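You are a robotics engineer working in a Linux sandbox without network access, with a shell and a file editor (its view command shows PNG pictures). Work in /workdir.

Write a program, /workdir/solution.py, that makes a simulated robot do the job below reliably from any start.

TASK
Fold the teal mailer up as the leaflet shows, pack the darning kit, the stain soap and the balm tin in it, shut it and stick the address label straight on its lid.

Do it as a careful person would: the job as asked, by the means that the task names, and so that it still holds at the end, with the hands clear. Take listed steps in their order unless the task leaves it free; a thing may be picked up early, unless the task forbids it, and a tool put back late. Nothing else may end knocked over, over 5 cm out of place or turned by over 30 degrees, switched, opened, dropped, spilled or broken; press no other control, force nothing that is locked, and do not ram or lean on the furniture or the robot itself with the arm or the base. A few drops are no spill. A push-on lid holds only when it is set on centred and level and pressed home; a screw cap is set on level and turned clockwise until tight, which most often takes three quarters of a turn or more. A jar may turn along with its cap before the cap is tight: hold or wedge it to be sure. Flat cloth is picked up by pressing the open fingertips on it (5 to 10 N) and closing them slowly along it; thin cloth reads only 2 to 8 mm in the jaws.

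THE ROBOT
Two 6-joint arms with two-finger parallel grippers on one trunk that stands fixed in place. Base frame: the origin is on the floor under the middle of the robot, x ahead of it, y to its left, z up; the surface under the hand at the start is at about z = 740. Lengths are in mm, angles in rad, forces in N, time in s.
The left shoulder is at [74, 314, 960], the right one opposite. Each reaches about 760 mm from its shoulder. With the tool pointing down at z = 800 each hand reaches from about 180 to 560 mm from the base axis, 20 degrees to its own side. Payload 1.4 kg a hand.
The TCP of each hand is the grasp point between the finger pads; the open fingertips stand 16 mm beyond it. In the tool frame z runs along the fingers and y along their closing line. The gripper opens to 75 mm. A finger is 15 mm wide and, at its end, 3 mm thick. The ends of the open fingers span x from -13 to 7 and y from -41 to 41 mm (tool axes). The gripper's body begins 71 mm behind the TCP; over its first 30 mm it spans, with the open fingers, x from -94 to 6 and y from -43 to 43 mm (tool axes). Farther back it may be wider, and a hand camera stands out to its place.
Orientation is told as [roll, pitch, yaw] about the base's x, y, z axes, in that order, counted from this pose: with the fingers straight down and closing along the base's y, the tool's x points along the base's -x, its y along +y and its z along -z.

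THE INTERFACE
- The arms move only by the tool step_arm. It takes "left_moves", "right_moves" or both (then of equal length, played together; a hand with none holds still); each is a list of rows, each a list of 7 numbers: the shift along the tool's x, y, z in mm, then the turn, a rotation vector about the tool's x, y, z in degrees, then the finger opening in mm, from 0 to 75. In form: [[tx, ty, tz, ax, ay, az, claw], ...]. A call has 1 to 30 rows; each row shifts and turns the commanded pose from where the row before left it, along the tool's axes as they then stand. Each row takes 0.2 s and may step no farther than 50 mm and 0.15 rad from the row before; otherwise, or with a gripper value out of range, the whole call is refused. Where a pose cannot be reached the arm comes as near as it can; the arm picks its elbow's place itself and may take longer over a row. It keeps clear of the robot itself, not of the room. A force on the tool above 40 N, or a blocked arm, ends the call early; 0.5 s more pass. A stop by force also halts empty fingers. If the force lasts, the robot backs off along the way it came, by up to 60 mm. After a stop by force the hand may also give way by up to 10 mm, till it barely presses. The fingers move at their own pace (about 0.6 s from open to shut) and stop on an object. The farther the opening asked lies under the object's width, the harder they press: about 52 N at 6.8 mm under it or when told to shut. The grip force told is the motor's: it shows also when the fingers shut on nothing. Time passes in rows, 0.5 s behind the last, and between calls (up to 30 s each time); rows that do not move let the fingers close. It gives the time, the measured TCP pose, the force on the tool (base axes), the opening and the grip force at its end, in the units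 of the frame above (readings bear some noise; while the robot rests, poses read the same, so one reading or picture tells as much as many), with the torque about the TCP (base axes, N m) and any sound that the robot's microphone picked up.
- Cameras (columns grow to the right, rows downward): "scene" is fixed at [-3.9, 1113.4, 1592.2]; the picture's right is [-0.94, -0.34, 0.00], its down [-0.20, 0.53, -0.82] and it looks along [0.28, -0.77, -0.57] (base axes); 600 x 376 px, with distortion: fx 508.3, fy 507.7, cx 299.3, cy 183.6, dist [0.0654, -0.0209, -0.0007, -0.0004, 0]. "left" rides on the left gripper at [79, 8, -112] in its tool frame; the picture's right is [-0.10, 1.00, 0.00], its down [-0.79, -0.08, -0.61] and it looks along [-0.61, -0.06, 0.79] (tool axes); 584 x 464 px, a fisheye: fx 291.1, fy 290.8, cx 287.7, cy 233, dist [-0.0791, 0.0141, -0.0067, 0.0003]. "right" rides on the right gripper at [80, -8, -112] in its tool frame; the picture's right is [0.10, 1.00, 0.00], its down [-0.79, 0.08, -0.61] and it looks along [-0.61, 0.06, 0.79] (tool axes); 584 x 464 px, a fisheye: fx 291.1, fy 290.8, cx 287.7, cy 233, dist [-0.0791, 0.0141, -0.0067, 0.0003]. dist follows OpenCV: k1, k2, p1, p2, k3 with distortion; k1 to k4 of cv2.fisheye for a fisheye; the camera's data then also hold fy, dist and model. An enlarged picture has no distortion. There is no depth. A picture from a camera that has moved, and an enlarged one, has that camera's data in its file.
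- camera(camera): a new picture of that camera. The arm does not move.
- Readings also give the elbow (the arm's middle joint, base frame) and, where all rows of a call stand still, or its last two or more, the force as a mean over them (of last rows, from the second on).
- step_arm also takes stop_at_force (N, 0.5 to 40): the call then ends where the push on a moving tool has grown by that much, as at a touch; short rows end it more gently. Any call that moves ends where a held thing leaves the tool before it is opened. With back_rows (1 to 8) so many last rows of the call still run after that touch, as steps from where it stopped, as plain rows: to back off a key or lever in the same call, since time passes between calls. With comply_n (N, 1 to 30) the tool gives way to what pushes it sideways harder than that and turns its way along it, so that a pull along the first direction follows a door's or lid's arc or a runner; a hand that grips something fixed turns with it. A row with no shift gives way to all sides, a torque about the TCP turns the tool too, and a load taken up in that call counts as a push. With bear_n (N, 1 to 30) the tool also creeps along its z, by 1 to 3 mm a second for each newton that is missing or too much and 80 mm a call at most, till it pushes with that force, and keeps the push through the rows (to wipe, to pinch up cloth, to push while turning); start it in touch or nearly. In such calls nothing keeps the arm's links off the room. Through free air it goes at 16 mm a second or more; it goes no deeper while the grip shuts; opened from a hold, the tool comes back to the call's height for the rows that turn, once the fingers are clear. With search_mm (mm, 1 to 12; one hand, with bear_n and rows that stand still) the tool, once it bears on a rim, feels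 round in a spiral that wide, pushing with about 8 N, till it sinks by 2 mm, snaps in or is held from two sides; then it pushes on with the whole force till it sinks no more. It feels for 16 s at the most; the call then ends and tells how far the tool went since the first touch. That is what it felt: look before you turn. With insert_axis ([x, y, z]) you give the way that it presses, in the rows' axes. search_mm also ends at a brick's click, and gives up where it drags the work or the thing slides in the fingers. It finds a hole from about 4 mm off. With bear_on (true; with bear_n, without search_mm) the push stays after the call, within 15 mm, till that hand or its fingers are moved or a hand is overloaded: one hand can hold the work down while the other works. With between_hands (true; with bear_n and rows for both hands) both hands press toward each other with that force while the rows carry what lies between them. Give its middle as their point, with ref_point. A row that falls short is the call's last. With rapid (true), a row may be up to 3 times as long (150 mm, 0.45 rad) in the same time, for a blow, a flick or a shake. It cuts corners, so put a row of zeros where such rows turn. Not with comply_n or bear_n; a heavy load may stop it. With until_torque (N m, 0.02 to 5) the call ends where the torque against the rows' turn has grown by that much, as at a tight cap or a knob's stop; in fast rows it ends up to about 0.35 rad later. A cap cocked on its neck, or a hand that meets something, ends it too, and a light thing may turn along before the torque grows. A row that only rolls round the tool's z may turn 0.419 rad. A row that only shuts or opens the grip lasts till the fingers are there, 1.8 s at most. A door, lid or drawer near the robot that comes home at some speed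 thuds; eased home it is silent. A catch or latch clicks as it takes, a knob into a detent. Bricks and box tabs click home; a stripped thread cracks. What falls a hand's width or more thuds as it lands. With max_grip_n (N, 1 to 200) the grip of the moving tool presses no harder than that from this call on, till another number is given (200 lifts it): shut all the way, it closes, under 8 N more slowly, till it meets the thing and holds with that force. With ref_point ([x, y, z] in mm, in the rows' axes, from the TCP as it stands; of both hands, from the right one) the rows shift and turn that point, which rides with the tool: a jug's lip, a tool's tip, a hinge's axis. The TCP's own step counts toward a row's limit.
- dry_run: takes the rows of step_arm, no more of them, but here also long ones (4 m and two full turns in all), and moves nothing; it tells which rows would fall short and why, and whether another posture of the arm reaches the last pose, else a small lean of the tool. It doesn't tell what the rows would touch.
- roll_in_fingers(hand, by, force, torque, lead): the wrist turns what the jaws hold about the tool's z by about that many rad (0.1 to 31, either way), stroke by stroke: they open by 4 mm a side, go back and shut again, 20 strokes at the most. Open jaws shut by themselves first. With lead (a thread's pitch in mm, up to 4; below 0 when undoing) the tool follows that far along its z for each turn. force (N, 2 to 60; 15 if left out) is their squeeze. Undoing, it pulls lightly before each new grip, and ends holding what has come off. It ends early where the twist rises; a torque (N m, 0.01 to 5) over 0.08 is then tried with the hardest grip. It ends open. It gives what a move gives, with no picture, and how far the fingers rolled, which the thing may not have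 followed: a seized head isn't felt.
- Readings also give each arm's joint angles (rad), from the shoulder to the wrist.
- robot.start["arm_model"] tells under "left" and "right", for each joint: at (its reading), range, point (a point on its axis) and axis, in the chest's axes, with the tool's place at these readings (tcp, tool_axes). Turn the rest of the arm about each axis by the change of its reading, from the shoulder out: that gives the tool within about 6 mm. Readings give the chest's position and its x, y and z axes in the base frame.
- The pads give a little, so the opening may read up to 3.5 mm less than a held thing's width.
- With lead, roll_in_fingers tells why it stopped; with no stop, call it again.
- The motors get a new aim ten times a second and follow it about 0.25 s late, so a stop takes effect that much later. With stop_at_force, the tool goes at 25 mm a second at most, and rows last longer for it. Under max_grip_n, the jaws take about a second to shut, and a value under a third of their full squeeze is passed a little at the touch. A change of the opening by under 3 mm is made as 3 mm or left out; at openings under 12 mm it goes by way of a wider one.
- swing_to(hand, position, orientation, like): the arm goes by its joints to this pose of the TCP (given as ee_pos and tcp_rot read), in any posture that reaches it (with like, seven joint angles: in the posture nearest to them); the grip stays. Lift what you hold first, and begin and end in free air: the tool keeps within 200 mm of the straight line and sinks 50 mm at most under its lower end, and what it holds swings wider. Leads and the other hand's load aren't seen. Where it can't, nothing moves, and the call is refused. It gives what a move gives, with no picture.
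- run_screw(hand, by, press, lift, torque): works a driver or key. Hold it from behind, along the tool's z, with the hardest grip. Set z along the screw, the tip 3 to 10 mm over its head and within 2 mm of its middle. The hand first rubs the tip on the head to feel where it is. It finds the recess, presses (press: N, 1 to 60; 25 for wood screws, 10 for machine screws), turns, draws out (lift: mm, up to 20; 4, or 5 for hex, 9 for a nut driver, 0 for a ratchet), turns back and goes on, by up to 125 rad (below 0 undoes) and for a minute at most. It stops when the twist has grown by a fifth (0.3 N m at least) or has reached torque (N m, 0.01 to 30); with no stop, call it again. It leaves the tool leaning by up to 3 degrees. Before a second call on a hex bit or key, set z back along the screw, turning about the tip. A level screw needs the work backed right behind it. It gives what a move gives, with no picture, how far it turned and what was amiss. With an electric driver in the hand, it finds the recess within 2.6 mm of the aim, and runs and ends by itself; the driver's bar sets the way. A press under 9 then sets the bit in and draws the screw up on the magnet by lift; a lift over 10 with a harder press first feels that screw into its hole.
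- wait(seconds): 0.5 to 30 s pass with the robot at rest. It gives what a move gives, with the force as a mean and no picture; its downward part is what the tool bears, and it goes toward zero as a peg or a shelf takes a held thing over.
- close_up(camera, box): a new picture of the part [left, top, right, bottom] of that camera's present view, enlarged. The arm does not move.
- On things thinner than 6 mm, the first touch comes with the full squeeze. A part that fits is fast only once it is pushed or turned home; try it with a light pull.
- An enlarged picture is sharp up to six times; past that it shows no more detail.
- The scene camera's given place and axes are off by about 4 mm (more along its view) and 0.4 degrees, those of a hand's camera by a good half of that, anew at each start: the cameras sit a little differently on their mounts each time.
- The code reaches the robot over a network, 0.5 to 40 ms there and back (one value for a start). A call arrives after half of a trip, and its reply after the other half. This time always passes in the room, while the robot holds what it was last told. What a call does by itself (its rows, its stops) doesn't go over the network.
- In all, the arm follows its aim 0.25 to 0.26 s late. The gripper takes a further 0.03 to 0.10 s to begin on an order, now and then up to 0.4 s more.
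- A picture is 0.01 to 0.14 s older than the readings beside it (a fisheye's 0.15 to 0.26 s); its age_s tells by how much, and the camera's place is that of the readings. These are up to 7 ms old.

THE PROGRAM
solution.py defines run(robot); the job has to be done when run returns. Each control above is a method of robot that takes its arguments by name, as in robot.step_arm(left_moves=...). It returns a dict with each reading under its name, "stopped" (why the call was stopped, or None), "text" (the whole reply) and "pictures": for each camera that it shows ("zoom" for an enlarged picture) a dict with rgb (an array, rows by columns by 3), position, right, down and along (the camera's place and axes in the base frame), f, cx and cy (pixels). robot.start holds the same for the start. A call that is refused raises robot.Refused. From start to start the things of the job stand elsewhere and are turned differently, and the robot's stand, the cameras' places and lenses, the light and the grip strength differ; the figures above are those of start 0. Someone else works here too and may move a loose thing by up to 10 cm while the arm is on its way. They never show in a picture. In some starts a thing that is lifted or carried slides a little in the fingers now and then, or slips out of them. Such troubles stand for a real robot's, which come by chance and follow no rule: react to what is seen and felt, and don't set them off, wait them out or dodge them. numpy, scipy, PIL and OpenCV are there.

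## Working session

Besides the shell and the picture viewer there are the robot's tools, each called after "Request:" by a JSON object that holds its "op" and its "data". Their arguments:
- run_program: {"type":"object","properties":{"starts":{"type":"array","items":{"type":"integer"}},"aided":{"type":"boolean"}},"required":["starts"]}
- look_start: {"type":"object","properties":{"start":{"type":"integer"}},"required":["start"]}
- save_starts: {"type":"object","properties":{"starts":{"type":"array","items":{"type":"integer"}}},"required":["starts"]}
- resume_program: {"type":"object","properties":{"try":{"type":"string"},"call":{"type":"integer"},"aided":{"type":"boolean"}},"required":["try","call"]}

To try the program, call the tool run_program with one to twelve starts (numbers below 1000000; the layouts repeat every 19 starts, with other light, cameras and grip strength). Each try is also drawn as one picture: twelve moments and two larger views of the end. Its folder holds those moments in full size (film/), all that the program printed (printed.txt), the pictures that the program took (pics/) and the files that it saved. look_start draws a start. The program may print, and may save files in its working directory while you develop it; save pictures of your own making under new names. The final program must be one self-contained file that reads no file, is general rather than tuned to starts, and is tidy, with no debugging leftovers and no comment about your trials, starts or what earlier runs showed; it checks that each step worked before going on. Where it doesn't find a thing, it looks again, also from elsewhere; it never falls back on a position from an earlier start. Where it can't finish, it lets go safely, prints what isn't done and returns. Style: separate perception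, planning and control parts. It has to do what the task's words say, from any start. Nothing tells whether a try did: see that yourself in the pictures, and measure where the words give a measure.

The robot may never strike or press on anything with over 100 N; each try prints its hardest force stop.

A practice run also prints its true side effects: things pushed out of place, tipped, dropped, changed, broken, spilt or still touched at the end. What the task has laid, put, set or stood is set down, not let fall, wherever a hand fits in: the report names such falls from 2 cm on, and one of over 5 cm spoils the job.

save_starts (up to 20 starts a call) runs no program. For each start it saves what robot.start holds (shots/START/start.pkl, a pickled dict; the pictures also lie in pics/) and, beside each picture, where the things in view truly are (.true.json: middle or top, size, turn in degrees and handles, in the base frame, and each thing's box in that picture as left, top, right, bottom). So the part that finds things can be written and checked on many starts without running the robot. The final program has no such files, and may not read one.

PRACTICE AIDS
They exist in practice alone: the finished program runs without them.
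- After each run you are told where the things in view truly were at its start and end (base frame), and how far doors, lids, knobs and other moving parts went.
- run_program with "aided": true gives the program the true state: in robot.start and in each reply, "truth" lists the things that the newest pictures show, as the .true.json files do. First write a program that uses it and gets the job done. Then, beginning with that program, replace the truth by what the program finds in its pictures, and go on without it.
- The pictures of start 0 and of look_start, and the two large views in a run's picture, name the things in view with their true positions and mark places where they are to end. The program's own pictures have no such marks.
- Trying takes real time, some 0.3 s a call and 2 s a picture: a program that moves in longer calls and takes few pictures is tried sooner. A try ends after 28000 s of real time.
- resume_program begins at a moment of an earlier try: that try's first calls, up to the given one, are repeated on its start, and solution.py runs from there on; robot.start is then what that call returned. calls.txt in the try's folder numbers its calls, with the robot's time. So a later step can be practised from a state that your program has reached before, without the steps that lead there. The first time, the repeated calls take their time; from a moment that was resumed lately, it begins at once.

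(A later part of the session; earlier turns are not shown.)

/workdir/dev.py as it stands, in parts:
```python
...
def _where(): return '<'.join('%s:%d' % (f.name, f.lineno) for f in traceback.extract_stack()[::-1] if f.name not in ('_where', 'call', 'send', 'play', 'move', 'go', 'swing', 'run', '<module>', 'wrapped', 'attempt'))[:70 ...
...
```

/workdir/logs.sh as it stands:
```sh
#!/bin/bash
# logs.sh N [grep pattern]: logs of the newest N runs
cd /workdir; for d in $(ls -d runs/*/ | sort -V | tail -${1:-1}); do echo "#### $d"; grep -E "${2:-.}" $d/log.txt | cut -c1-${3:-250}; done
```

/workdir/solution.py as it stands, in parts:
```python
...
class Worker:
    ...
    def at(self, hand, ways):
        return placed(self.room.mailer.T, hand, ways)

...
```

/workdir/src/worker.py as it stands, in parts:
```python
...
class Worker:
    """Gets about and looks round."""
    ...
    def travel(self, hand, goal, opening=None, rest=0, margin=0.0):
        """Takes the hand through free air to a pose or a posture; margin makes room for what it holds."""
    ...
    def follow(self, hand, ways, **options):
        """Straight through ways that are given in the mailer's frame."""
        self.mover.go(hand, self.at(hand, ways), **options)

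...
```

Request:
{"op": "run_program", "data": {"starts": [8,11,12,13,14,15], "aided": true}}

```text
start 8: the program ran to its end; ended at 427 s after 188 calls; force stops 1, the hardest at 40 N; side effects: care parcel front is still touched; care parcel left front ear is still touched; care parcel left inner is still touched; picture: runs/115_start8/film.png
truly, at the start (base frame, mm): teal mailer middle [375.0, 11.0, 741.0], turned -107.0 degrees; darning kit middle [364.0, 318.0, 748.0], turned -55.0 degrees; teal mailer inside top [379.0, 10.0, 743.0], turned -107.0 degrees; stain soap middle [547.0, 312.0, 748.0], turned -142.0 degrees; balm tin middle [652.0, 316.0, 748.0], turned 17.0 degrees; address label middle [439.0, -367.0, 815.0], turned -68.0 degrees; teal mailer right front ear middle [245.0, -84.0, 741.0], turned to -0.0 degrees (shut 90.0, open 0.0); teal mailer right outer wall middle [334.0, -121.0, 741.0], turned to 0.0 degrees (shut 90.0, open 0.0); teal mailer front wall middle [281.0, 39.0, 741.0], turned to 0.0 degrees (shut 90.0, open 0.0); teal mailer right wall top middle [324.0, -157.0, 741.0], turned to 0.0 degrees (shut 90.0, open 0.0); teal mailer right inner wall middle [313.0, -192.0, 741.0], turned to 0.0 degrees (shut 90.0, open 0.0); teal mailer left front ear middle [320.0, 162.0, 741.0], turned to -0.0 degrees (shut 90.0, open 0.0); teal mailer right back ear middle [429.0, -141.0, 741.0], turned to 0.0 degrees (shut 90.0, open 0.0); teal mailer left wall top middle [426.0, 178.0, 741.0], turned to 0.0 degrees (shut 90.0, open 0.0); teal mailer left inner wall middle [437.0, 213.0, 741.0], turned to 0.0 degrees (shut 90.0, open 0.0); teal mailer left outer wall middle [415.0, 142.0, 741.0], turned to 0.0 degrees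 (shut 90.0, open 0.0)
truly, at the end (base frame, mm): teal mailer middle [415.0, -3.0, 741.0], turned -98.0 degrees; darning kit middle [473.0, 427.0, 748.0], turned 18.0 degrees; teal mailer inside top [419.0, -4.0, 743.0], turned -98.0 degrees; stain soap middle [547.0, 312.0, 748.0], turned -142.0 degrees; balm tin middle [417.0, 525.0, 748.0], turned 37.0 degrees; address label middle [439.0, -367.0, 815.0], turned -68.0 degrees; teal mailer left inner wall middle [433.0, 130.0, 793.0], turned to 74.7 degrees (shut 90.0, open 0.0); teal mailer left front ear middle [394.0, 102.0, 774.0], turned to 86.2 degrees (shut 90.0, open 0.0); teal mailer right front ear middle [336.0, -123.0, 774.0], turned to 0.9 degrees (shut 90.0, open 0.0); teal mailer left outer wall middle [433.0, 129.0, 757.0], turned to 26.8 degrees (shut 90.0, open 0.0); teal mailer left wall top middle [437.0, 160.0, 776.0], turned to 53.5 degrees (shut 90.0, open 0.0); teal mailer left back ear middle [464.0, 93.0, 774.0], turned to 85.2 degrees (shut 90.0, open 0.0); teal mailer front wall middle [352.0, 5.0, 775.0], turned to 91.0 degrees (shut 90.0, open 0.0); teal mailer right outer wall middle [397.0, -140.0, 742.0], turned to 0.3 degrees (shut 90.0, open 0.0); teal mailer left lid wing middle [497.0, 104.0, 873.0], turned to -6.6 degrees (shut 90.0, open 0.0); teal mailer right wall top middle [392.0, -177.0, 742.0], turned to 0.6 degrees (shut 90.0, open 0.0)
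truly, parts that move: teal mailer right front ear turns from 90 (shut) to 0 (open) degrees: -0 at the start, -0 to 2.1 on the way, 0.9 at the end; teal mailer right outer wall turns from 90 (shut) to 0 (open) degrees: 0 at the start, 0 to 2.5 on the way, 0.3 at the end; teal mailer front wall turns from 90 (shut) to 0 (open) degrees: 0 at the start, 0 to 92.1 on the way, 91 at the end; teal mailer right wall top turns from 90 (shut) to 0 (open) degrees: 0 at the start, 0 to 0.9 on the way, 0.6 at the end; teal mailer right inner wall turns from 90 (shut) to 0 (open) degrees: 0 at the start, 0 to 0.7 on the way, 0.6 at the end; teal mailer left front ear turns from 90 (shut) to 0 (open) degrees: -0 at the start, -0 to 146.5 on the way, 86.2 at the end; teal mailer right back ear turns from 90 (shut) to 0 (open) degrees: 0 at the start, -77.2 to 1.4 on the way, -33 at the end; teal mailer left wall top turns from 90 (shut) to 0 (open) degrees: 0 at the start, 0 to 74.9 on the way, 53.5 at the end

start 11: the program ran to its end; ended at 451 s after 213 calls; force stops 0; side effects: care parcel front is still touched; picture: runs/115_start11/film.png
truly, at the start (base frame, mm): teal mailer middle [428.0, -69.0, 741.0], turned -76.0 degrees; darning kit middle [644.0, 237.0, 748.0], turned -69.0 degrees; teal mailer inside top [432.0, -68.0, 743.0], turned -76.0 degrees; stain soap middle [404.0, 330.0, 748.0], turned 71.0 degrees; balm tin middle [552.0, 347.0, 748.0], turned -132.0 degrees; address label middle [348.0, -375.0, 815.0], turned -108.0 degrees; teal mailer left inner wall middle [376.0, 137.0, 741.0], turned to 0.0 degrees (shut 90.0, open 0.0); teal mailer front wall middle [333.0, -93.0, 741.0], turned to 0.0 degrees (shut 90.0, open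 0.0); teal mailer left wall top middle [385.0, 101.0, 741.0], turned to 0.0 degrees (shut 90.0, open 0.0); teal mailer right front ear middle [366.0, -217.0, 741.0], turned to -0.0 degrees (shut 90.0, open 0.0); teal mailer left outer wall middle [394.0, 65.0, 741.0], turned to 0.0 degrees (shut 90.0, open 0.0); teal mailer left front ear middle [303.0, 32.0, 741.0], turned to -0.0 degrees (shut 90.0, open 0.0); teal mailer right outer wall middle [462.0, -202.0, 741.0], turned to 0.0 degrees (shut 90.0, open 0.0); teal mailer left back ear middle [490.0, 80.0, 741.0], turned to 0.0 degrees (shut 90.0, open 0.0); teal mailer right wall top middle [471.0, -238.0, 741.0], turned to 0.0 degrees (shut 90.0, open 0.0); teal mailer right inner wall middle [480.0, -274.0, 741.0], turned to 0.0 degrees (shut 90.0, open 0.0)
truly, at the end (base frame, mm): teal mailer middle [420.0, 10.0, 741.0], turned -96.0 degrees; darning kit middle [644.0, 237.0, 748.0], turned -69.0 degrees; teal mailer inside top [424.0, 9.0, 743.0], turned -96.0 degrees; stain soap middle [475.0, 433.0, 748.0], turned 18.0 degrees; balm tin middle [552.0, 347.0, 748.0], turned -132.0 degrees; address label middle [348.0, -375.0, 815.0], turned -108.0 degrees; teal mailer left wall top middle [432.0, 117.0, 812.0], turned to 49.3 degrees (shut 90.0, open 0.0); teal mailer right front ear middle [344.0, -112.0, 774.0], turned to 0.9 degrees (shut 90.0, open 0.0); teal mailer left inner wall middle [428.0, 86.0, 798.0], turned to 76.2 degrees (shut 90.0, open 0.0); teal mailer front wall middle [357.0, 16.0, 775.0], turned to 91.4 degrees (shut 90.0, open 0.0); teal mailer left outer wall middle [431.0, 116.0, 776.0], turned to 84.0 degrees (shut 90.0, open 0.0); teal mailer left front ear middle [397.0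, 113.0, 773.0], turned to 89.4 degrees (shut 90.0, open 0.0); teal mailer left lid wing middle [500.0, 119.0, 873.0], turned to -8.1 degrees (shut 90.0, open 0.0); teal mailer left back ear middle [466.0, 106.0, 774.0], turned to 89.2 degrees (shut 90.0, open 0.0); teal mailer right outer wall middle [406.0, -127.0, 742.0], turned to 0.5 degrees (shut 90.0, open 0.0); teal mailer right wall top middle [402.0, -164.0, 742.0], turned to 0.6 degrees (shut 90.0, open 0.0)
truly, parts that move: teal mailer left inner wall turns from 90 (shut) to 0 (open) degrees: 0 at the start, 0 to 124.7 on the way, 76.2 at the end; teal mailer front wall turns from 90 (shut) to 0 (open) degrees: 0 at the start, 0 to 92.1 on the way, 91.4 at the end; teal mailer left wall top turns from 90 (shut) to 0 (open) degrees: 0 at the start, 0 to 68.1 on the way, 49.3 at the end; teal mailer right front ear turns from 90 (shut) to 0 (open) degrees: -0 at the start, -0 to 2 on the way, 0.9 at the end; teal mailer left outer wall turns from 90 (shut) to 0 (open) degrees: 0 at the start, -0.2 to 90.5 on the way, 84 at the end; teal mailer left front ear turns from 90 (shut) to 0 (open) degrees: -0 at the start, -0 to 144.4 on the way, 89.4 at the end; teal mailer right outer wall turns from 90 (shut) to 0 (open) degrees: 0 at the start, 0 to 2.1 on the way, 0.5 at the end; teal mailer left back ear turns from 90 (shut) to 0 (open) degrees: 0 at the start, -77.3 to 143.9 on the way, 89.2 at the end

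start 12: the program ran to its end; ended at 349 s after 168 calls; force stops 0; side effects: care parcel front is still touched; picture: runs/115_start12/film.png
truly, at the start (base frame, mm): teal mailer middle [419.0, -77.0, 741.0], turned -69.0 degrees; darning kit middle [585.0, 331.0, 748.0], turned 175.0 degrees; teal mailer inside top [423.0, -76.0, 743.0], turned -69.0 degrees; stain soap middle [426.0, 310.0, 748.0], turned -90.0 degrees; balm tin middle [607.0, 203.0, 748.0], turned 22.0 degrees; address label middle [493.0, -417.0, 815.0], turned -93.0 degrees; label feeder middle [531.0, -419.0, 777.0], turned -93.0 degrees; teal mailer right front ear middle [374.0, -232.0, 741.0], turned to -0.0 degrees (shut 90.0, open 0.0); teal mailer right inner wall middle [494.0, -275.0, 741.0], turned to 0.0 degrees (shut 90.0, open 0.0); teal mailer right wall top middle [481.0, -241.0, 741.0], turned to 0.0 degrees (shut 90.0, open 0.0); teal mailer right outer wall middle [468.0, -206.0, 741.0], turned to 0.0 degrees (shut 90.0, open 0.0); teal mailer front wall middle [328.0, -112.0, 741.0], turned to 0.0 degrees (shut 90.0, open 0.0); teal mailer left inner wall middle [344.0, 121.0, 741.0], turned to 0.0 degrees (shut 90.0, open 0.0)
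truly, at the end (base frame, mm): teal mailer middle [416.0, 7.0, 744.0], turned -96.0 degrees; darning kit middle [585.0, 331.0, 748.0], turned 175.0 degrees; teal mailer inside top [420.0, 6.0, 745.0], turned -96.0 degrees; stain soap middle [455.0, 464.0, 748.0], turned -156.0 degrees; balm tin middle [607.0, 203.0, 748.0], turned 22.0 degrees; address label middle [493.0, -417.0, 815.0], turned -93.0 degrees; teal mailer left front ear middle [381.0, 135.0, 779.0], turned to 30.4 degrees (shut 90.0, open 0.0); teal mailer right front ear middle [341.0, -116.0, 774.0], turned to 0.7 degrees (shut 90.0, open 0.0); teal mailer left back ear middle [461.0, 101.0, 778.0], turned to 90.7 degrees (shut 90.0, open 0.0); teal mailer left outer wall middle [430.0, 143.0, 747.0], turned to 0.6 degrees (shut 90.0, open 0.0); teal mailer front wall middle [354.0, 12.0, 778.0], turned to 91.7 degrees (shut 90.0, open 0.0); teal mailer left wall top middle [434.0, 180.0, 751.0], turned to 41.4 degrees (shut 90.0, open 0.0); teal mailer right outer wall middle [402.0, -130.0, 742.0], turned to 1.4 degrees (shut 90.0, open 0.0); teal mailer left inner wall middle [437.0, 206.0, 777.0], turned to 0.6 degrees (shut 90.0, open 0.0); teal mailer right wall top middle [398.0, -167.0, 742.0], turned to 0.9 degrees (shut 90.0, open 0.0); teal mailer back wall middle [479.0, -1.0, 778.0], turned to 91.0 degrees (shut 90.0, open 0.0)
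truly, parts that move: teal mailer right front ear turns from 90 (shut) to 0 (open) degrees: -0 at the start, -0 to 2 on the way, 0.7 at the end; teal mailer right inner wall turns from 90 (shut) to 0 (open) degrees: 0 at the start, 0 to 0.7 on the way, 0.7 at the end; teal mailer right wall top turns from 90 (shut) to 0 (open) degrees: 0 at the start, 0 to 0.9 on the way, 0.9 at the end; teal mailer right outer wall turns from 90 (shut) to 0 (open) degrees: 0 at the start, 0 to 2.6 on the way, 1.4 at the end; teal mailer front wall turns from 90 (shut) to 0 (open) degrees: 0 at the start, 0 to 93 on the way, 91.7 at the end; teal mailer left inner wall turns from 90 (shut) to 0 (open) degrees: 0 at the start, -0.4 to 13.5 on the way, 0.6 at the end; teal mailer right back ear turns from 90 (shut) to 0 (open) degrees: 0 at the start, -77.2 to 1.4 on the way, -33.3 at the end; teal mailer back wall turns from 90 (shut) to 0 (open) degrees: -0 at the start, -0 to 161.9 on the way, 91 at the end

start 13: the program ran to its end; ended at 451 s after 195 calls; force stops 1, the hardest at 41 N; side effects: care parcel front is still touched; care parcel left inner is still touched; picture: runs/115_start13/film.png
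truly, at the start (base frame, mm): teal mailer middle [304.0, -39.0, 741.0], turned -105.0 degrees; darning kit middle [235.0, 346.0, 748.0], turned -147.0 degrees; teal mailer inside top [308.0, -40.0, 743.0], turned -105.0 degrees; stain soap middle [244.0, 216.0, 748.0], turned 119.0 degrees; balm tin middle [462.0, 290.0, 748.0], turned 47.0 degrees; address label middle [476.0, -380.0, 815.0], turned -122.0 degrees; teal mailer front wall middle [210.0, -13.0, 741.0], turned to 0.0 degrees (shut 90.0, open 0.0); teal mailer right outer wall middle [268.0, -171.0, 741.0], turned to 0.0 degrees (shut 90.0, open 0.0); teal mailer right front ear middle [177.0, -138.0, 741.0], turned to -0.0 degrees (shut 90.0, open 0.0); teal mailer back wall middle [399.0, -65.0, 741.0], turned to -0.0 degrees (shut 90.0, open 0.0); teal mailer left inner wall middle [360.0, 165.0, 741.0], turned to 0.0 degrees (shut 90.0, open 0.0); teal mailer right wall top middle [258.0, -208.0, 741.0], turned to 0.0 degrees (shut 90.0, open 0.0); teal mailer right back ear middle [364.0, -188.0, 741.0], turned to 0.0 degrees (shut 90.0, open 0.0); teal mailer left wall top middle [350.0, 130.0, 741.0], turned to 0.0 degrees (shut 90.0, open 0.0); teal mailer left outer wall middle [340.0, 94.0, 741.0], turned to 0.0 degrees (shut 90.0, open 0.0); teal mailer left front ear middle [245.0, 111.0, 741.0], turned to -0.0 degrees (shut 90.0, open 0.0)
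truly, at the end (base frame, mm): teal mailer middle [412.0, 4.0, 741.0], turned -98.0 degrees; darning kit middle [413.0, 414.0, 748.0], turned -161.0 degrees; teal mailer inside top [416.0, 4.0, 743.0], turned -98.0 degrees; stain soap middle [315.0, 467.0, 748.0], turned -147.0 degrees; balm tin middle [389.0, 516.0, 748.0], turned 77.0 degrees; teal mailer left inner wall middle [427.0, 122.0, 804.0], turned to 61.0 degrees (shut 90.0, open 0.0); teal mailer left front ear middle [391.0, 109.0, 773.0], turned to 88.1 degrees (shut 90.0, open 0.0); teal mailer right front ear middle [333.0, -115.0, 774.0], turned to 0.9 degrees (shut 90.0, open 0.0); teal mailer left wall top middle [432.0, 154.0, 792.0], turned to 59.9 degrees (shut 90.0, open 0.0); teal mailer left outer wall middle [429.0, 131.0, 765.0], turned to 43.7 degrees (shut 90.0, open 0.0); teal mailer front wall middle [349.0, 12.0, 775.0], turned to 91.6 degrees (shut 90.0, open 0.0); teal mailer left back ear middle [459.0, 100.0, 774.0], turned to 87.8 degrees (shut 90.0, open 0.0); teal mailer right outer wall middle [394.0, -132.0, 742.0], turned to 0.4 degrees (shut 90.0, open 0.0); teal mailer left lid wing middle [492.0, 112.0, 873.0], turned to -8.9 degrees (shut 90.0, open 0.0); teal mailer right wall top middle [389.0, -169.0, 742.0], turned to 0.7 degrees (shut 90.0, open 0.0); teal mailer back wall middle [475.0, -4.0, 776.0], turned to 91.2 degrees (shut 90.0, open 0.0)
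truly, parts that move: teal mailer front wall turns from 90 (shut) to 0 (open) degrees: 0 at the start, 0 to 91.7 on the way, 91.6 at the end; teal mailer right outer wall turns from 90 (shut) to 0 (open) degrees: 0 at the start, 0 to 2.3 on the way, 0.4 at the end; teal mailer right front ear turns from 90 (shut) to 0 (open) degrees: -0 at the start, -0 to 1.7 on the way, 0.9 at the end; teal mailer back wall turns from 90 (shut) to 0 (open) degrees: -0 at the start, -0 to 161.8 on the way, 91.2 at the end; teal mailer left inner wall turns from 90 (shut) to 0 (open) degrees: 0 at the start, 0 to 111.4 on the way, 61 at the end; teal mailer right wall top turns from 90 (shut) to 0 (open) degrees: 0 at the start, 0 to 0.9 on the way, 0.7 at the end; teal mailer right back ear turns from 90 (shut) to 0 (open) degrees: 0 at the start, -77.1 to 1.3 on the way, -34.1 at the end; teal mailer left wall top turns from 90 (shut) to 0 (open) degrees: 0 at the start, 0 to 97.7 on the way, 59.9 at the end

start 14: the program ran to its end; ended at 964 s after 445 calls; force stops 0; side effects: none; picture: runs/115_start14/film.png
truly, at the start (base frame, mm): teal mailer middle [366.0, -116.0, 741.0], turned -62.0 degrees; darning kit middle [303.0, 264.0, 748.0], turned -96.0 degrees; teal mailer inside top [370.0, -115.0, 743.0], turned -62.0 degrees; stain soap middle [410.0, 381.0, 748.0], turned -126.0 degrees; balm tin middle [480.0, 233.0, 748.0], turned 23.0 degrees; address label middle [358.0, -486.0, 815.0], turned -115.0 degrees; teal mailer front wall middle [280.0, -162.0, 741.0], turned to 0.0 degrees (shut 90.0, open 0.0); teal mailer left front ear middle [221.0, -47.0, 741.0], turned to -0.0 degrees (shut 90.0, open 0.0); teal mailer left inner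 wall middle [268.0, 71.0, 741.0], turned to 0.0 degrees (shut 90.0, open 0.0); teal mailer left outer wall middle [303.0, 5.0, 741.0], turned to 0.0 degrees (shut 90.0, open 0.0); teal mailer left back ear middle [393.0, 42.0, 741.0], turned to 0.0 degrees (shut 90.0, open 0.0); teal mailer left wall top middle [285.0, 39.0, 741.0], turned to 0.0 degrees (shut 90.0, open 0.0); teal mailer right front ear middle [340.0, -275.0, 741.0], turned to -0.0 degrees (shut 90.0, open 0.0); teal mailer back wall middle [453.0, -71.0, 741.0], turned to -0.0 degrees (shut 90.0, open 0.0); teal mailer left lid wing middle [485.0, 78.0, 741.0], turned to 0.0 degrees (shut 90.0, open 0.0); teal mailer right outer wall middle [430.0, -238.0, 741.0], turned to 0.0 degrees (shut 90.0, open 0.0)
truly, at the end (base frame, mm): teal mailer middle [388.0, 27.0, 741.0], turned -92.0 degrees; balm tin middle [392.0, 23.0, 751.0], turned -55.0 degrees; address label middle [389.0, 27.0, 809.0], turned -92.0 degrees; label feeder middle [392.0, -502.0, 777.0], turned -115.0 degrees; teal mailer left wall top middle [392.0, 127.0, 809.0], turned to 92.6 degrees (shut 90.0, open 0.0); teal mailer left front ear middle [356.0, 128.0, 775.0], turned to 89.6 degrees (shut 90.0, open 0.0); teal mailer left outer wall middle [392.0, 130.0, 776.0], turned to 89.6 degrees (shut 90.0, open 0.0); teal mailer left inner wall middle [392.0, 123.0, 776.0], turned to 86.8 degrees (shut 90.0, open 0.0); teal mailer left lid wing middle [392.0, 113.0, 782.0], turned to 102.5 degrees (shut 90.0, open 0.0); teal mailer left back ear middle [427.0, 126.0, 774.0], turned to 89.6 degrees (shut 90.0, open 0.0); teal mailer right wall top middle [384.0, -73.0, 809.0], turned to 91.8 degrees (shut 90.0, open 0.0); teal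 mailer right outer wall middle [384.0, -76.0, 776.0], turned to 89.6 degrees (shut 90.0, open 0.0); teal mailer right inner wall middle [384.0, -69.0, 776.0], turned to 87.6 degrees (shut 90.0, open 0.0); teal mailer right lid wing middle [385.0, -59.0, 782.0], turned to 103.2 degrees (shut 90.0, open 0.0); teal mailer front wall middle [324.0, 30.0, 775.0], turned to 89.4 degrees (shut 90.0, open 0.0); teal mailer tuck flap middle [327.0, 29.0, 774.0], turned to 88.5 degrees (shut 90.0, open 0.0)
truly, parts that move: teal mailer front wall turns from 90 (shut) to 0 (open) degrees: 0 at the start, 0 to 91.4 on the way, 89.4 at the end; teal mailer left front ear turns from 90 (shut) to 0 (open) degrees: -0 at the start, -0 to 147.6 on the way, 89.6 at the end; teal mailer left inner wall turns from 90 (shut) to 0 (open) degrees: 0 at the start, 0 to 109.9 on the way, 86.8 at the end; teal mailer left outer wall turns from 90 (shut) to 0 (open) degrees: 0 at the start, -0.2 to 90.4 on the way, 89.6 at the end; teal mailer left back ear turns from 90 (shut) to 0 (open) degrees: 0 at the start, -76.1 to 143.9 on the way, 89.6 at the end; teal mailer left wall top turns from 90 (shut) to 0 (open) degrees: 0 at the start, 0 to 98 on the way, 92.6 at the end; teal mailer right front ear turns from 90 (shut) to 0 (open) degrees: -0 at the start, -0 to 149 on the way, 89.6 at the end; teal mailer back wall turns from 90 (shut) to 0 (open) degrees: -0 at the start, -0 to 161.5 on the way, 91 at the end

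start 15: the program ran to its end; ended at 380 s after 185 calls; force stops 1, the hardest at 40 N; side effects: care parcel front is still touched; care parcel left inner is still touched; picture: runs/115_start15/film.png
truly, at the start (base frame, mm): teal mailer middle [394.0, -38.0, 741.0], turned -81.0 degrees; darning kit middle [384.0, 327.0, 748.0], turned 134.0 degrees; teal mailer inside top [398.0, -37.0, 743.0], turned -81.0 degrees; stain soap middle [509.0, 183.0, 748.0], turned -41.0 degrees; balm tin middle [555.0, 292.0, 748.0], turned 54.0 degrees; address label middle [356.0, -415.0, 815.0], turned -113.0 degrees; label feeder middle [391.0, -430.0, 777.0], turned -113.0 degrees; teal mailer right inner wall middle [428.0, -247.0, 741.0], turned to 0.0 degrees (shut 90.0, open 0.0); teal mailer right front ear middle [319.0, -181.0, 741.0], turned to -0.0 degrees (shut 90.0, open 0.0); teal mailer right wall top middle [422.0, -211.0, 741.0], turned to 0.0 degrees (shut 90.0, open 0.0); teal mailer right outer wall middle [416.0, -174.0, 741.0], turned to 0.0 degrees (shut 90.0, open 0.0); teal mailer left inner wall middle [360.0, 171.0, 741.0], turned to 0.0 degrees (shut 90.0, open 0.0)
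truly, at the end (base frame, mm): teal mailer middle [411.0, 7.0, 741.0], turned -97.0 degrees; darning kit middle [477.0, 438.0, 748.0], turned -162.0 degrees; teal mailer inside top [415.0, 7.0, 743.0], turned -97.0 degrees; balm tin middle [555.0, 292.0, 748.0], turned 54.0 degrees; address label middle [356.0, -415.0, 815.0], turned -113.0 degrees; teal mailer left inner wall middle [424.0, 125.0, 807.0], turned to 78.5 degrees (shut 90.0, open 0.0); teal mailer left front ear middle [388.0, 111.0, 773.0], turned to 88.4 degrees (shut 90.0, open 0.0); teal mailer right front ear middle [334.0, -114.0, 774.0], turned to 0.9 degrees (shut 90.0, open 0.0); teal mailer left back ear middle [459.0, 105.0, 776.0], turned to 84.0 degrees (shut 90.0, open 0.0); teal mailer left outer wall middle [425.0, 133.0, 766.0], turned to 46.5 degrees (shut 90.0, open 0.0); teal mailer front wall middle [348.0, 14.0, 775.0], turned to 92.1 degrees (shut 90.0, open 0.0); teal mailer left wall top middle [428.0, 156.0, 794.0], turned to 39.3 degrees (shut 90.0, open 0.0); teal mailer right outer wall middle [395.0, -130.0, 742.0], turned to 0.2 degrees (shut 90.0, open 0.0); teal mailer left lid wing middle [497.0, 115.0, 872.0], turned to -7.1 degrees (shut 90.0, open 0.0); teal mailer back wall middle [476.0, 0.0, 776.0], turned to 87.1 degrees (shut 90.0, open 0.0); teal mailer right wall top middle [391.0, -167.0, 742.0], turned to 0.6 degrees (shut 90.0, open 0.0)
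truly, parts that move: teal mailer right inner wall turns from 90 (shut) to 0 (open) degrees: 0 at the start, 0 to 0.6 on the way, 0.6 at the end; teal mailer right front ear turns from 90 (shut) to 0 (open) degrees: -0 at the start, -0 to 1.7 on the way, 0.9 at the end; teal mailer right wall top turns from 90 (shut) to 0 (open) degrees: 0 at the start, 0 to 0.8 on the way, 0.6 at the end; teal mailer right outer wall turns from 90 (shut) to 0 (open) degrees: 0 at the start, 0 to 2.3 on the way, 0.2 at the end; teal mailer left inner wall turns from 90 (shut) to 0 (open) degrees: 0 at the start, 0 to 115.1 on the way, 78.5 at the end; teal mailer right back ear turns from 90 (shut) to 0 (open) degrees: 0 at the start, -77.7 to 1.3 on the way, -33.1 at the end; teal mailer front wall turns from 90 (shut) to 0 (open) degrees: 0 at the start, 0 to 92.1 on the way, 92.1 at the end; teal mailer back wall turns from 90 (shut) to 0 (open) degrees: -0 at the start, -0 to 162 on the way, 87.1 at the end
```

```bash
cd /workdir && for s in 8 11 12 13 15; do echo "## $s"; sed -n '/== 6/,$p' runs/115_start$s/log.txt | cut -c1-170 | sed -E 's/ 14<inspect.*//' | grep -v 'held thing' | head -16; done
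```

```text
## 8
== 6 fold_ears('left',) call 139 t=297 TRUE 414,12,-5 t0 F91 B90 rbe-34
  fit8 c141 v1 sup 0.97 n293 err [0.4 0.3 0.1] -0 F87~3/91 B91~1/90 L-2~1/? lbe-36~3/?
  fit9 c148 v1 sup 0.97 n312 err [1.5 1.8 0.8] 1 F87~3/91 B91~1/90 L-1~1/? lfe82~25/87
  fit10 c155 v1 sup 0.96 n264 err [ 2.7  2.6 -0.6] 0 F86~3/90 B89~1/? L-1~1/? lbe82~25/82
== 7 raise_flap('left',) call 154 t=343 TRUE 415,6,-7 t0 F90 lfe87 lbe82 lw-7
  fit11 c164 v1 sup 0.96 n302 err [ 1.5 -0.9  0.5] -0 F86~3/92 B88~1/87 L-1~2/? lo39~1/? lt2~3/1 li2~3/1
== 8 roll_wall('left',) call 163 t=360 TRUE 406,-0,-8 t0 F92 B87 lw-7 rbe-33
== 9 lock_wall('left',) call 167 t=374 TRUE 406,-2,-9 t0 F91 lfe90 lbe90 lw-7 lo90 lt66 li114
   STOP call 184 stopped in row 6 (left hand): the force on the tool passed its limit at 40 N (the readings are from after the stop); the commanded pose is now the mea []
FAIL Stopped('the left hand was stopped on its way') [('lock_wall', 2256), ('go', 1840), ('_move', 42), ('move', 1837)] call 185 TRUE 408,-0,-8 t0 F91 lfe86 lbe85 lw-7 lo
## 11
== 6 fold_ears('left',) call 130 t=261 TRUE 415,13,-5 t0 F92 B90 rbe-34
  fit8 c132 v1 sup 0.96 n299 err [-1.5 -2.5 -0.3] -1 F88~3/92 B91~1/90 L-2~1/? lbe-35~3/?
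  fit9 c139 v1 sup 0.97 n319 err [ 0.9 -0.   0.9] -0 F87~3/92 B91~1/90 L-1~1/? lfe82~25/85
  fit10 c146 v1 sup 0.95 n281 err [1.4 1.4 0.5] -0 F84~1/92 B90~1/? L-1~1/? lbe82~25/85
== 7 raise_flap('left',) call 145 t=307 TRUE 414,12,-5 t0 F92 lfe85 lbe85 lw-8
  fit11 c155 v1 sup 0.96 n314 err [-0.5 -2.3  0.6] -0 F84~3/92 B91~1/90 L-1~1/? lo40~1/? lt2~3/1 li2~3/1
== 8 roll_wall('left',) call 154 t=324 TRUE 411,10,-6 t0 F92 B90 lw-8 rbe-34
== 9 lock_wall('left',) call 158 t=338 TRUE 411,10,-6 t0 F91 lfe90 lbe90 lw-8 lo90 lt63 li116
FAIL Trouble('the tabs of the left wall do not click in') [('lock_wall', 2266)] call 210 TRUE 411,10,-6 t0 F91 lfe89 lbe89 lw-8 lo84 lt50 li76
## 12
== 6 fold_ears('left',) call 137 t=275 TRUE 406,7,-6 t0 F93 B94 rbe-33
  fit10 c139 v1 sup 0.96 n294 err [-0.6 -0.7  0.5] -0 F88~3/93 B94~1/94 L-1~1/? lbe-36~2/?
  fit11 c146 v1 sup 0.96 n302 err [0.8 2.1 1.1] 0 F87~3/92 B94~1/93 L-1~1/? lfe82~25/68
  fit12 c153 v1 sup 0.95 n276 err [ 3.2  3.  -0.1] 1 F83~1/92 B88~1/? L-2~1/? lbe82~25/91
== 7 raise_flap('left',) call 152 t=321 TRUE 411,-2,-9 t0 F92 lfe68 lbe91 lw-8
  fit13 c162 v1 sup 0.80 n237 err [ 0.6 -2.8 -3.5] -1 F83~3/92 B91~1/91 L1~2/? lo29~3/? lt0~4/? li0~4/-0
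== 8 roll_wall('left',) call 161 t=339 TRUE 414,9,-7 t2 F92 B91 lfe37 lw-8 rbe-33 ro2
FAIL Trouble('the left wall does not close') [('roll_wall', 2243)] call 165 TRUE 413,9,-7 t1 F92 B91 lfe30 lbe91 lt41
## 13
== 6 fold_ears('left',) call 146 t=319 TRUE 414,10,-5 t0 F91 B90 rbe-34
  fit8 c148 v1 sup 0.97 n297 err [-1.6 -0.8  0.6] 0 F88~3/91 B91~1/90 L-2~1/? lbe-35~3/?
  fit9 c155 v1 sup 0.97 n304 err [-0.1  2.   0.8] 0 F87~3/91 B91~1/90 L-1~1/? lfe82~25/86
  fit10 c162 v1 sup 0.95 n270 err [1.2 1.6 0.3] 0 F83~1/91 B89~1/? L-1~1/? lbe82~25/87
== 7 raise_flap('left',) call 161 t=365 TRUE 414,9,-5 t0 F91 lfe86 lbe87 lw-9
  fit11 c171 v1 sup 0.96 n309 err [-0.8 -0.9 -0.7] 1 F83~3/92 B92~1/92 L-1~1/? lo41~1/? lt2~3/1 li2~3/1
== 8 roll_wall('left',) call 170 t=382 TRUE 413,4,-8 t0 F92 B92 lw-9 rbe-34
== 9 lock_wall('left',) call 174 t=396 TRUE 413,3,-8 t0 F91 lfe90 lbe90 lw-9 lo90 lt69 li111
   STOP call 191 stopped in row 6 (left hand): the force on the tool passed its limit at 41 N (the readings are from after the stop); the commanded pose is now the mea []
FAIL Stopped('the left hand was stopped on its way') [('lock_wall', 2256), ('go', 1840), ('_move', 42), ('move', 1837)] call 192 TRUE 413,3,-8 t0 F92 lfe88 lbe88 lw-9 lo4
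## 15
== 6 fold_ears('left',) call 137 t=270 TRUE 413,11,-5 t0 F91 B90 rbe-34
  fit8 c139 v1 sup 0.96 n295 err [-1.1 -1.7  0.9] -0 F88~3/91 B91~1/90 L-2~1/? lbe-36~3/?
  fit9 c146 v1 sup 0.97 n311 err [0.3 0.4 0.8] -0 F87~3/91 B91~1/90 L-1~1/? lfe82~25/86
  fit10 c153 v1 sup 0.97 n283 err [1.1 0.7 0.4] 0 F84~1/91 B89~1/? L-1~1/? lbe82~25/84
== 7 raise_flap('left',) call 152 t=316 TRUE 414,10,-6 t0 F91 lfe86 lbe84 lw-7
  fit11 c162 v1 sup 0.96 n313 err [-0.1 -2.1 -0.6] 0 F84~3/92 B89~1/89 L-1~1/? lo39~1/? lt2~3/1 li1~3/1
== 8 roll_wall('left',) call 161 t=333 TRUE 408,3,-8 t0 F92 B89 lw-7 rbe-33
== 9 lock_wall('left',) call 165 t=346 TRUE 408,2,-8 t0 F91 lfe90 lbe90 lw-7 lo90 lt68 li112
   STOP call 181 stopped in row 10 (left hand): the force on the tool passed its limit at 40 N (the readings are from after the stop); the commanded pose is now the me []
FAIL Stopped('the left hand was stopped on its way') [('lock_wall', 2255), ('go', 1840), ('_move', 42), ('move', 1837)] call 182 TRUE 408,4,-7 t0 F92 B87 lfe88 lbe84 lw-7
```

```bash
cd /workdir && sed -n '/== 6/,/== 15/p' runs/115_start14/log.txt | cut -c1-150 | sed -E 's/ 14<inspect.*//' | grep -v 'held thing' | grep -v fit; echo lock_wall > verbose.txt; sed -i 's/^LAST = .*/LAST = 9/' hooks.py; sed -n '158,168p' runs/115_start11/calls.txt | cut -c1-200; grep -H heard runs/1{02,05,06,11}_*/log.txt | sed -E 's/_move.*lock_wall/lock/; s/<_run.*//; s/runs.//; s/.log.txt: */ /' | awk '{a[$1]=a[$1] " | " $3 $4 $5 $6} END {for (k in a) print k, a[k]}' | sort | cut -c1-200
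```

```text
== 6 fold_ears('left',) call 170 t=349 TRUE 420,9,-5 t0 F90 B90 rbe-34
== 7 raise_flap('left',) call 185 t=395 TRUE 421,8,-6 t0 F90 lfe87 lbe85 lw-9
== 8 roll_wall('left',) call 194 t=413 TRUE 413,5,-8 t0 F91 B90 lw-9 rbe-34
  pinch left 8.4 True
== 9 lock_wall('left',) call 200 t=429 TRUE 413,4,-8 t0 F91 B88 lfe90 lbe90 lo90 lt71 li109
    heard: click, click _move:42<lock_wall:2256<_run_code:88<_run_module_as_main:203
== 10 change_hands call 210 t=446 TRUE 413,4,-8 t0 F91 lfe90 lbe90 lw-9 lo90 lt93 li86
  pinch left 8.8 True
== 11 fold_ears('right',) call 220 t=464 TRUE 411,52,9 t1 F91 B88 lfe90 lbe90 lw-9 lo90 lt94 li87
== 12 raise_flap('right',) call 235 t=509 TRUE 411,54,9 t1 F90 lfe90 lbe90 lo90 lt94 li87 ro-2
   weak c245 v1 sup 0.93 [0.4 1.  0.3]
== 13 roll_wall('right',) call 246 t=529 TRUE 409,56,9 t1 F90 B88 lfe90 lbe90 lw-9 lo90 lt94 li86
  pinch right 8.6 True
== 14 lock_wall('right',) call 252 t=546 TRUE 409,57,10 t0 lfe90 lbe90 lo90 lt94 li86 rfe90 rbe90 ro90 rt73 ri108
    heard: click, click _move:42<lock_wall:2254<_run_code:88<_run_module_as_main:203
== 15 pack call 265 t=571 TRUE 409,57,9 t0 lfe90 lbe90 lo90 lt94 li86 rfe90 ro90 rt92 ri87
158 333.1 s step_arm
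159 337.6 s wait
160 339.0 s step_arm
161 342.3 s step_arm
162 344.1 s step_arm
163 345.8 s step_arm
164 349.2 s step_arm
165 350.9 s step_arm
166 353.1 s step_arm
167 356.4 s step_arm
168 357.8 s step_arm
102_start1  | click,clicklock:2134 | click,clicklock:2138 | thudtravel:1795<view_from:1840<inspect:1859<pack_item:2273<pack:2291
102_start2  | click,clicklock:2134 | click,clicklock:2134
105_start0  | click,clicklock:2164 | click,clicklock:2164
105_start6  | click,clicklock:2168 | click,clicklock:2164
105_start7  | click,clicklock:2164 | click,clicklock:2164
106_start4  | click,clicklock:2192 | click,clicklock:2188
111_start10  | click,clicklock:2214 | click,clicklock:2220
111_start3  | click,clicklock:2220 | click,clicklock:2216
111_start5  | click,clicklock:2216 | click,clicklock:2214
111_start7  | click,clicklock:2220 | click,clicklock:2215
111_start9  | click,clicklock:2216 | click,clicklock:2216
```

Request:
{"op": "resume_program", "data": {"try": "115_start11", "call": 158, "aided": true}}

```text
start 11: the program ran to its end; ended at 447 s after 54 calls; force stops 0; side effects: care parcel front is still touched; picture: runs/116_start11/film.png
truly, at the start (base frame, mm): teal mailer middle [428.0, -69.0, 741.0], turned -76.0 degrees; darning kit middle [644.0, 237.0, 748.0], turned -69.0 degrees; teal mailer inside top [432.0, -68.0, 743.0], turned -76.0 degrees; stain soap middle [404.0, 330.0, 748.0], turned 71.0 degrees; balm tin middle [552.0, 347.0, 748.0], turned -132.0 degrees; address label middle [348.0, -375.0, 815.0], turned -108.0 degrees; teal mailer left inner wall middle [376.0, 137.0, 741.0], turned to 0.0 degrees (shut 90.0, open 0.0); teal mailer front wall middle [333.0, -93.0, 741.0], turned to 0.0 degrees (shut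 90.0, open 0.0); teal mailer left wall top middle [385.0, 101.0, 741.0], turned to 0.0 degrees (shut 90.0, open 0.0); teal mailer right front ear middle [366.0, -217.0, 741.0], turned to -0.0 degrees (shut 90.0, open 0.0); teal mailer left outer wall middle [394.0, 65.0, 741.0], turned to 0.0 degrees (shut 90.0, open 0.0); teal mailer left front ear middle [303.0, 32.0, 741.0], turned to -0.0 degrees (shut 90.0, open 0.0); teal mailer right outer wall middle [462.0, -202.0, 741.0], turned to 0.0 degrees (shut 90.0, open 0.0); teal mailer left back ear middle [490.0, 80.0, 741.0], turned to 0.0 degrees (shut 90.0, open 0.0); teal mailer right wall top middle [471.0, -238.0, 741.0], turned to 0.0 degrees (shut 90.0, open 0.0); teal mailer right inner wall middle [480.0, -274.0, 741.0], turned to 0.0 degrees (shut 90.0, open 0.0)
truly, at the end (base frame, mm): teal mailer middle [420.0, 10.0, 741.0], turned -96.0 degrees; darning kit middle [644.0, 237.0, 748.0], turned -69.0 degrees; teal mailer inside top [424.0, 9.0, 743.0], turned -96.0 degrees; stain soap middle [475.0, 433.0, 748.0], turned 18.0 degrees; balm tin middle [552.0, 347.0, 748.0], turned -132.0 degrees; address label middle [348.0, -375.0, 815.0], turned -108.0 degrees; teal mailer left wall top middle [431.0, 116.0, 812.0], turned to 42.3 degrees (shut 90.0, open 0.0); teal mailer right front ear middle [344.0, -112.0, 774.0], turned to 0.9 degrees (shut 90.0, open 0.0); teal mailer left inner wall middle [428.0, 88.0, 794.0], turned to 90.8 degrees (shut 90.0, open 0.0); teal mailer front wall middle [357.0, 16.0, 775.0], turned to 91.4 degrees (shut 90.0, open 0.0); teal mailer left outer wall middle [431.0, 115.0, 776.0], turned to 85.0 degrees (shut 90.0, open 0.0); teal mailer left front ear middle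 [397.0, 113.0, 773.0], turned to 89.4 degrees (shut 90.0, open 0.0); teal mailer left lid wing middle [500.0, 119.0, 873.0], turned to -8.1 degrees (shut 90.0, open 0.0); teal mailer left back ear middle [466.0, 106.0, 774.0], turned to 89.3 degrees (shut 90.0, open 0.0); teal mailer right outer wall middle [406.0, -127.0, 742.0], turned to 0.5 degrees (shut 90.0, open 0.0); teal mailer lid middle [484.0, 3.0, 872.0], turned to -0.1 degrees (shut 90.0, open 0.0)
truly, parts that move: teal mailer left inner wall turns from 90 (shut) to 0 (open) degrees: 0 at the start, 0 to 125.2 on the way, 90.8 at the end; teal mailer front wall turns from 90 (shut) to 0 (open) degrees: 0 at the start, 0 to 92.1 on the way, 91.4 at the end; teal mailer left wall top turns from 90 (shut) to 0 (open) degrees: 0 at the start, 0 to 68.1 on the way, 42.3 at the end; teal mailer right front ear turns from 90 (shut) to 0 (open) degrees: -0 at the start, -0 to 2 on the way, 0.9 at the end; teal mailer left outer wall turns from 90 (shut) to 0 (open) degrees: 0 at the start, -0.2 to 90.5 on the way, 85 at the end; teal mailer left front ear turns from 90 (shut) to 0 (open) degrees: -0 at the start, -0 to 144.4 on the way, 89.4 at the end; teal mailer right outer wall turns from 90 (shut) to 0 (open) degrees: 0 at the start, 0 to 2.1 on the way, 0.5 at the end; teal mailer left back ear turns from 90 (shut) to 0 (open) degrees: 0 at the start, -77.3 to 143.9 on the way, 89.3 at the end
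```

```bash
cd /workdir; ./logs.sh 1 . 170 | grep -v 'held thing' | head -32
```

```text
#### runs/116_start11/
== 9 lock_wall('left',) call 158 t=333 TRUE 411,10,-6 t0 F91 lfe90 lbe90 lw-8 lo90 lt64 li116
    @2254 c159 l tip[-17.  94.  32.] lag[ 3. -3.  2.] a1 w20.4 411,10,-6 t0 F91 lfe90 lbe90 lw-8 lo90 lt61 li104
    @2255 c160 l tip[-18.  98.  32.] lag[2. 1. 1.] a1 w8.2 411,10,-6 t0 F91 lfe90 lbe90 lw-8 lo90 lt61 li119
    @2256 c161 l tip[-20.  98.  29.] lag[-0.  1. 10.] a0 w8.2 411,10,-6 t0 F91 lfe90 lbe90 lw-8 lo90 lt61 li119
    @2254 c162 l tip[-24.  94.  25.] lag[-4. -3. -5.] a1 w20.4 411,10,-6 t0 F91 B90 lfe90 lbe90 lo90 lt57 li111
    @2255 c163 l tip[-24.  98.  26.] lag[-5.  1. -5.] a1 w8.5 411,10,-6 t0 F91 lfe90 lbe90 lw-8 lo90 lt58 li121
    @2256 c164 l tip[-26.  98.  23.] lag[-6.  1.  4.] a1 w8.5 411,10,-6 t0 F91 lfe90 lbe90 lw-8 lo90 lt59 li120
    @2257 c165 l tip[-25.  97.  25.] lag[ 1. -1.  2.] a1 w30.6 411,10,-6 t0 F91 lfe90 lbe90 lw-8 lo90 lt56 li109
    @2258 c166 l tip[-5. 92. 84.] lag[-0. -1.  5.] a1 w0.0 411,10,-6 t0 F91 lfe90 lbe89 lw-8 lo87 lt46 li81
    @2260 c167 l tip[-10.  94.  73.] lag[-6.  2.  2.] a1 w0.0 411,10,-6 t0 F91 lfe90 lbe89 lw-8 lo86 lt46 li80
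    @2260 c168 l tip[-11.  95.  71.] lag[-6.  2.  1.] a1 w0.0 411,10,-6 t0 F91 lfe89 lbe89 lw-8 lo86 lt52 li73
    @2260 c169 l tip[-14.  96.  67.] lag[-10.   3.  -4.] a2 w0.0 411,10,-6 t0 F91 lfe89 lbe89 lw-8 lo85 lt66 li64
    @2261 c170 l tip[-7. 91. 97.] lag[-2. -1. -4.] a1 w0.0 411,10,-6 t0 F91 lfe89 lbe89 lw-8 lo85 lt52 li74
    @2264 c171 l tip[-10.  91.  42.] lag[10. -6. 11.] a2 w36.4 411,10,-6 t0 F91 lfe90 lbe89 lw-8 lo87 lt46 li100
    @2254 c172 l tip[-11.  93.  40.] lag[ 9. -4.  9.] a2 w19.7 411,10,-6 t0 F91 lfe90 lbe90 lw-8 lo90 lt43 li118
    @2255 c173 l tip[-10.  97.  38.] lag[9. 0. 8.] a2 w8.5 411,10,-6 t0 F91 lfe90 lbe90 lw-8 lo90 lt53 li125
    @2256 c174 l tip[-16.  98.  17.] lag[ 4.  1. -2.] a1 w8.8 411,10,-6 t0 F91 B90 lfe90 lbe90 lo90 lt60 li120
    @2254 c175 l tip[-21.  96.  29.] lag[-1. -1. -2.] a0 w20.4 411,10,-6 t0 F91 lfe90 lbe90 lw-8 lo90 lt56 li113
    @2255 c176 l tip[-21.  98.  30.] lag[-1.  1. -1.] a0 w8.8 411,10,-6 t0 F91 lfe90 lbe90 lw-8 lo90 lt59 li120
    @2256 c177 l tip[-27.  98.  11.] lag[-7.  2. -8.] a1 w9.2 411,10,-6 t0 F91 B90 lfe90 lbe90 lo90 lt60 li119
    @2257 c178 l tip[-24.  97.  12.] lag[ 2. -2.  1.] a1 w30.3 411,10,-6 t0 F91 B90 lfe90 lbe90 lo90 lt58 li111
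    @2258 c179 l tip[-4. 92. 82.] lag[ 0. -1.  3.] a1 w0.0 411,10,-6 t0 F91 lfe90 lbe89 lw-8 lo86 lt45 li82
    @2260 c180 l tip[-9. 95. 73.] lag[-4.  2.  3.] a1 w0.0 411,10,-6 t0 F91 lfe90 lbe89 lw-8 lo86 lt46 li81
    @2260 c181 l tip[-10.  95.  71.] lag[-6.  2.  1.] a1 w0.0 411,10,-6 t0 F91 lfe89 lbe89 lw-8 lo86 lt48 li78
    @2260 c182 l tip[-15.  97.  66.] lag[-10.   4.  -5.] a2 w0.0 411,10,-6 t0 F91 lfe89 lbe89 lw-8 lo85 lt64 li65
    @2261 c183 l tip[ -7.  92. 100.] lag[-3. -1. -1.] a1 w0.0 411,10,-6 t0 F91 lfe89 lbe89 lw-8 lo85 lt52 li76
    @2264 c184 l tip[-10.  92.  43.] lag[ 9. -4. 13.] a2 w36.7 411,10,-6 t0 F91 lfe90 lbe89 lw-8 lo87 lt43 li103
    @2254 c185 l tip[-10.  94.  41.] lag[ 9. -3. 10.] a2 w18.7 411,10,-6 t0 F91 lfe90 lbe90 lw-8 lo90 lt42 li120
    @2255 c186 l tip[-12.  96.  39.] lag[ 8. -1.  8.] a2 w9.2 411,10,-6 t0 F91 lfe90 lbe90 lw-8 lo90 lt54 li123
    @2256 c187 l tip[-16.  97.  20.] lag[3. 1. 1.] a1 w8.8 411,10,-6 t0 F91 B90 lfe90 lbe90 lo90 lt60 li120
    @2254 c188 l tip[-21.  97.  26.] lag[-2.  0. -5.] a1 w19.0 411,10,-6 t0 F91 lfe90 lbe90 lw-8 lo90 lt56 li116
```

```bash
cd /workdir && for d in runs/1{02,05,06,11,15}_*; do a=$(grep -E '^== (9|14) |heard: click|pinch (left|right) [0-9.]+ (True|False)' $d/log.txt | sed -n '/== 9/,$p' | sed -E 's/^== 9 .* (lt[0-9]+).*/L \1/; s/^== 14 .* (rt[0-9]+).*/R \1/; s/.*heard.*lock_wall:([0-9]+).*/click\1/; s/ *pinch [a-z]+ ([0-9.]+).*/p\1/' | head -9 | tr '\n' ' '); [ -n "$a" ] && echo "${d:5} $a"; done
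cat > /tmp/x.py <<'EOF'
_reach = Worker.reach
def reach(s, hand, ways, **o):
    if 'roll_wall' not in _where(): return _reach(s, hand, ways, **o)
    s.travel(hand, s.at(hand, ways[0]).T, ways[0].opening)
    for w in ways[1:]: s.follow(hand, w, speed=o.get('speed', 70))
Worker.reach = reach
EOF
echo roll_wall lock_wall > verbose.txt; sed -i 's/^LAST = .*/LAST = 8/' hooks.py
```

```text
102_start1 L lt69 click2134 p8.8 p8.5 R rt69 click2138 
102_start2 L lt73 click2134 p8.6 p8.6 R rt72 click2134 p8.6 
105_start0 L lt69 click2164 p8.8 p15.5 p8.7 R rt69 click2164 p8.7 
105_start6 L lt68 click2168 p9.0 p8.5 R rt74 click2164 
105_start7 L lt69 click2164 p8.8 p8.6 R rt72 click2164 
106_start4 L lt68 click2192 p8.6 p8.5 R rt72 click2188 p8.6 
106_start7 L lt66 
111_start10 L lt70 click2214 p8.7 p8.4 R rt70 click2220 p8.7 
111_start3 L lt72 click2220 p8.9 p8.5 R rt70 click2216 p8.7 
111_start5 L lt70 click2216 p8.7 p8.6 R rt73 click2214 p8.7 
111_start7 L lt69 click2220 p8.8 p16.2 p15.6 p8.6 R rt69 click2215 p8.8 
111_start8 L lt68 
111_start9 L lt69 click2216 p8.8 p8.6 R rt70 click2216 p8.8 
115_start11 L lt63 
115_start13 L lt69 
115_start14 L lt71 click2256 p8.8 p8.6 R rt73 click2254 p8.6 
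115_start15 L lt68 
115_start8 L lt66 
```

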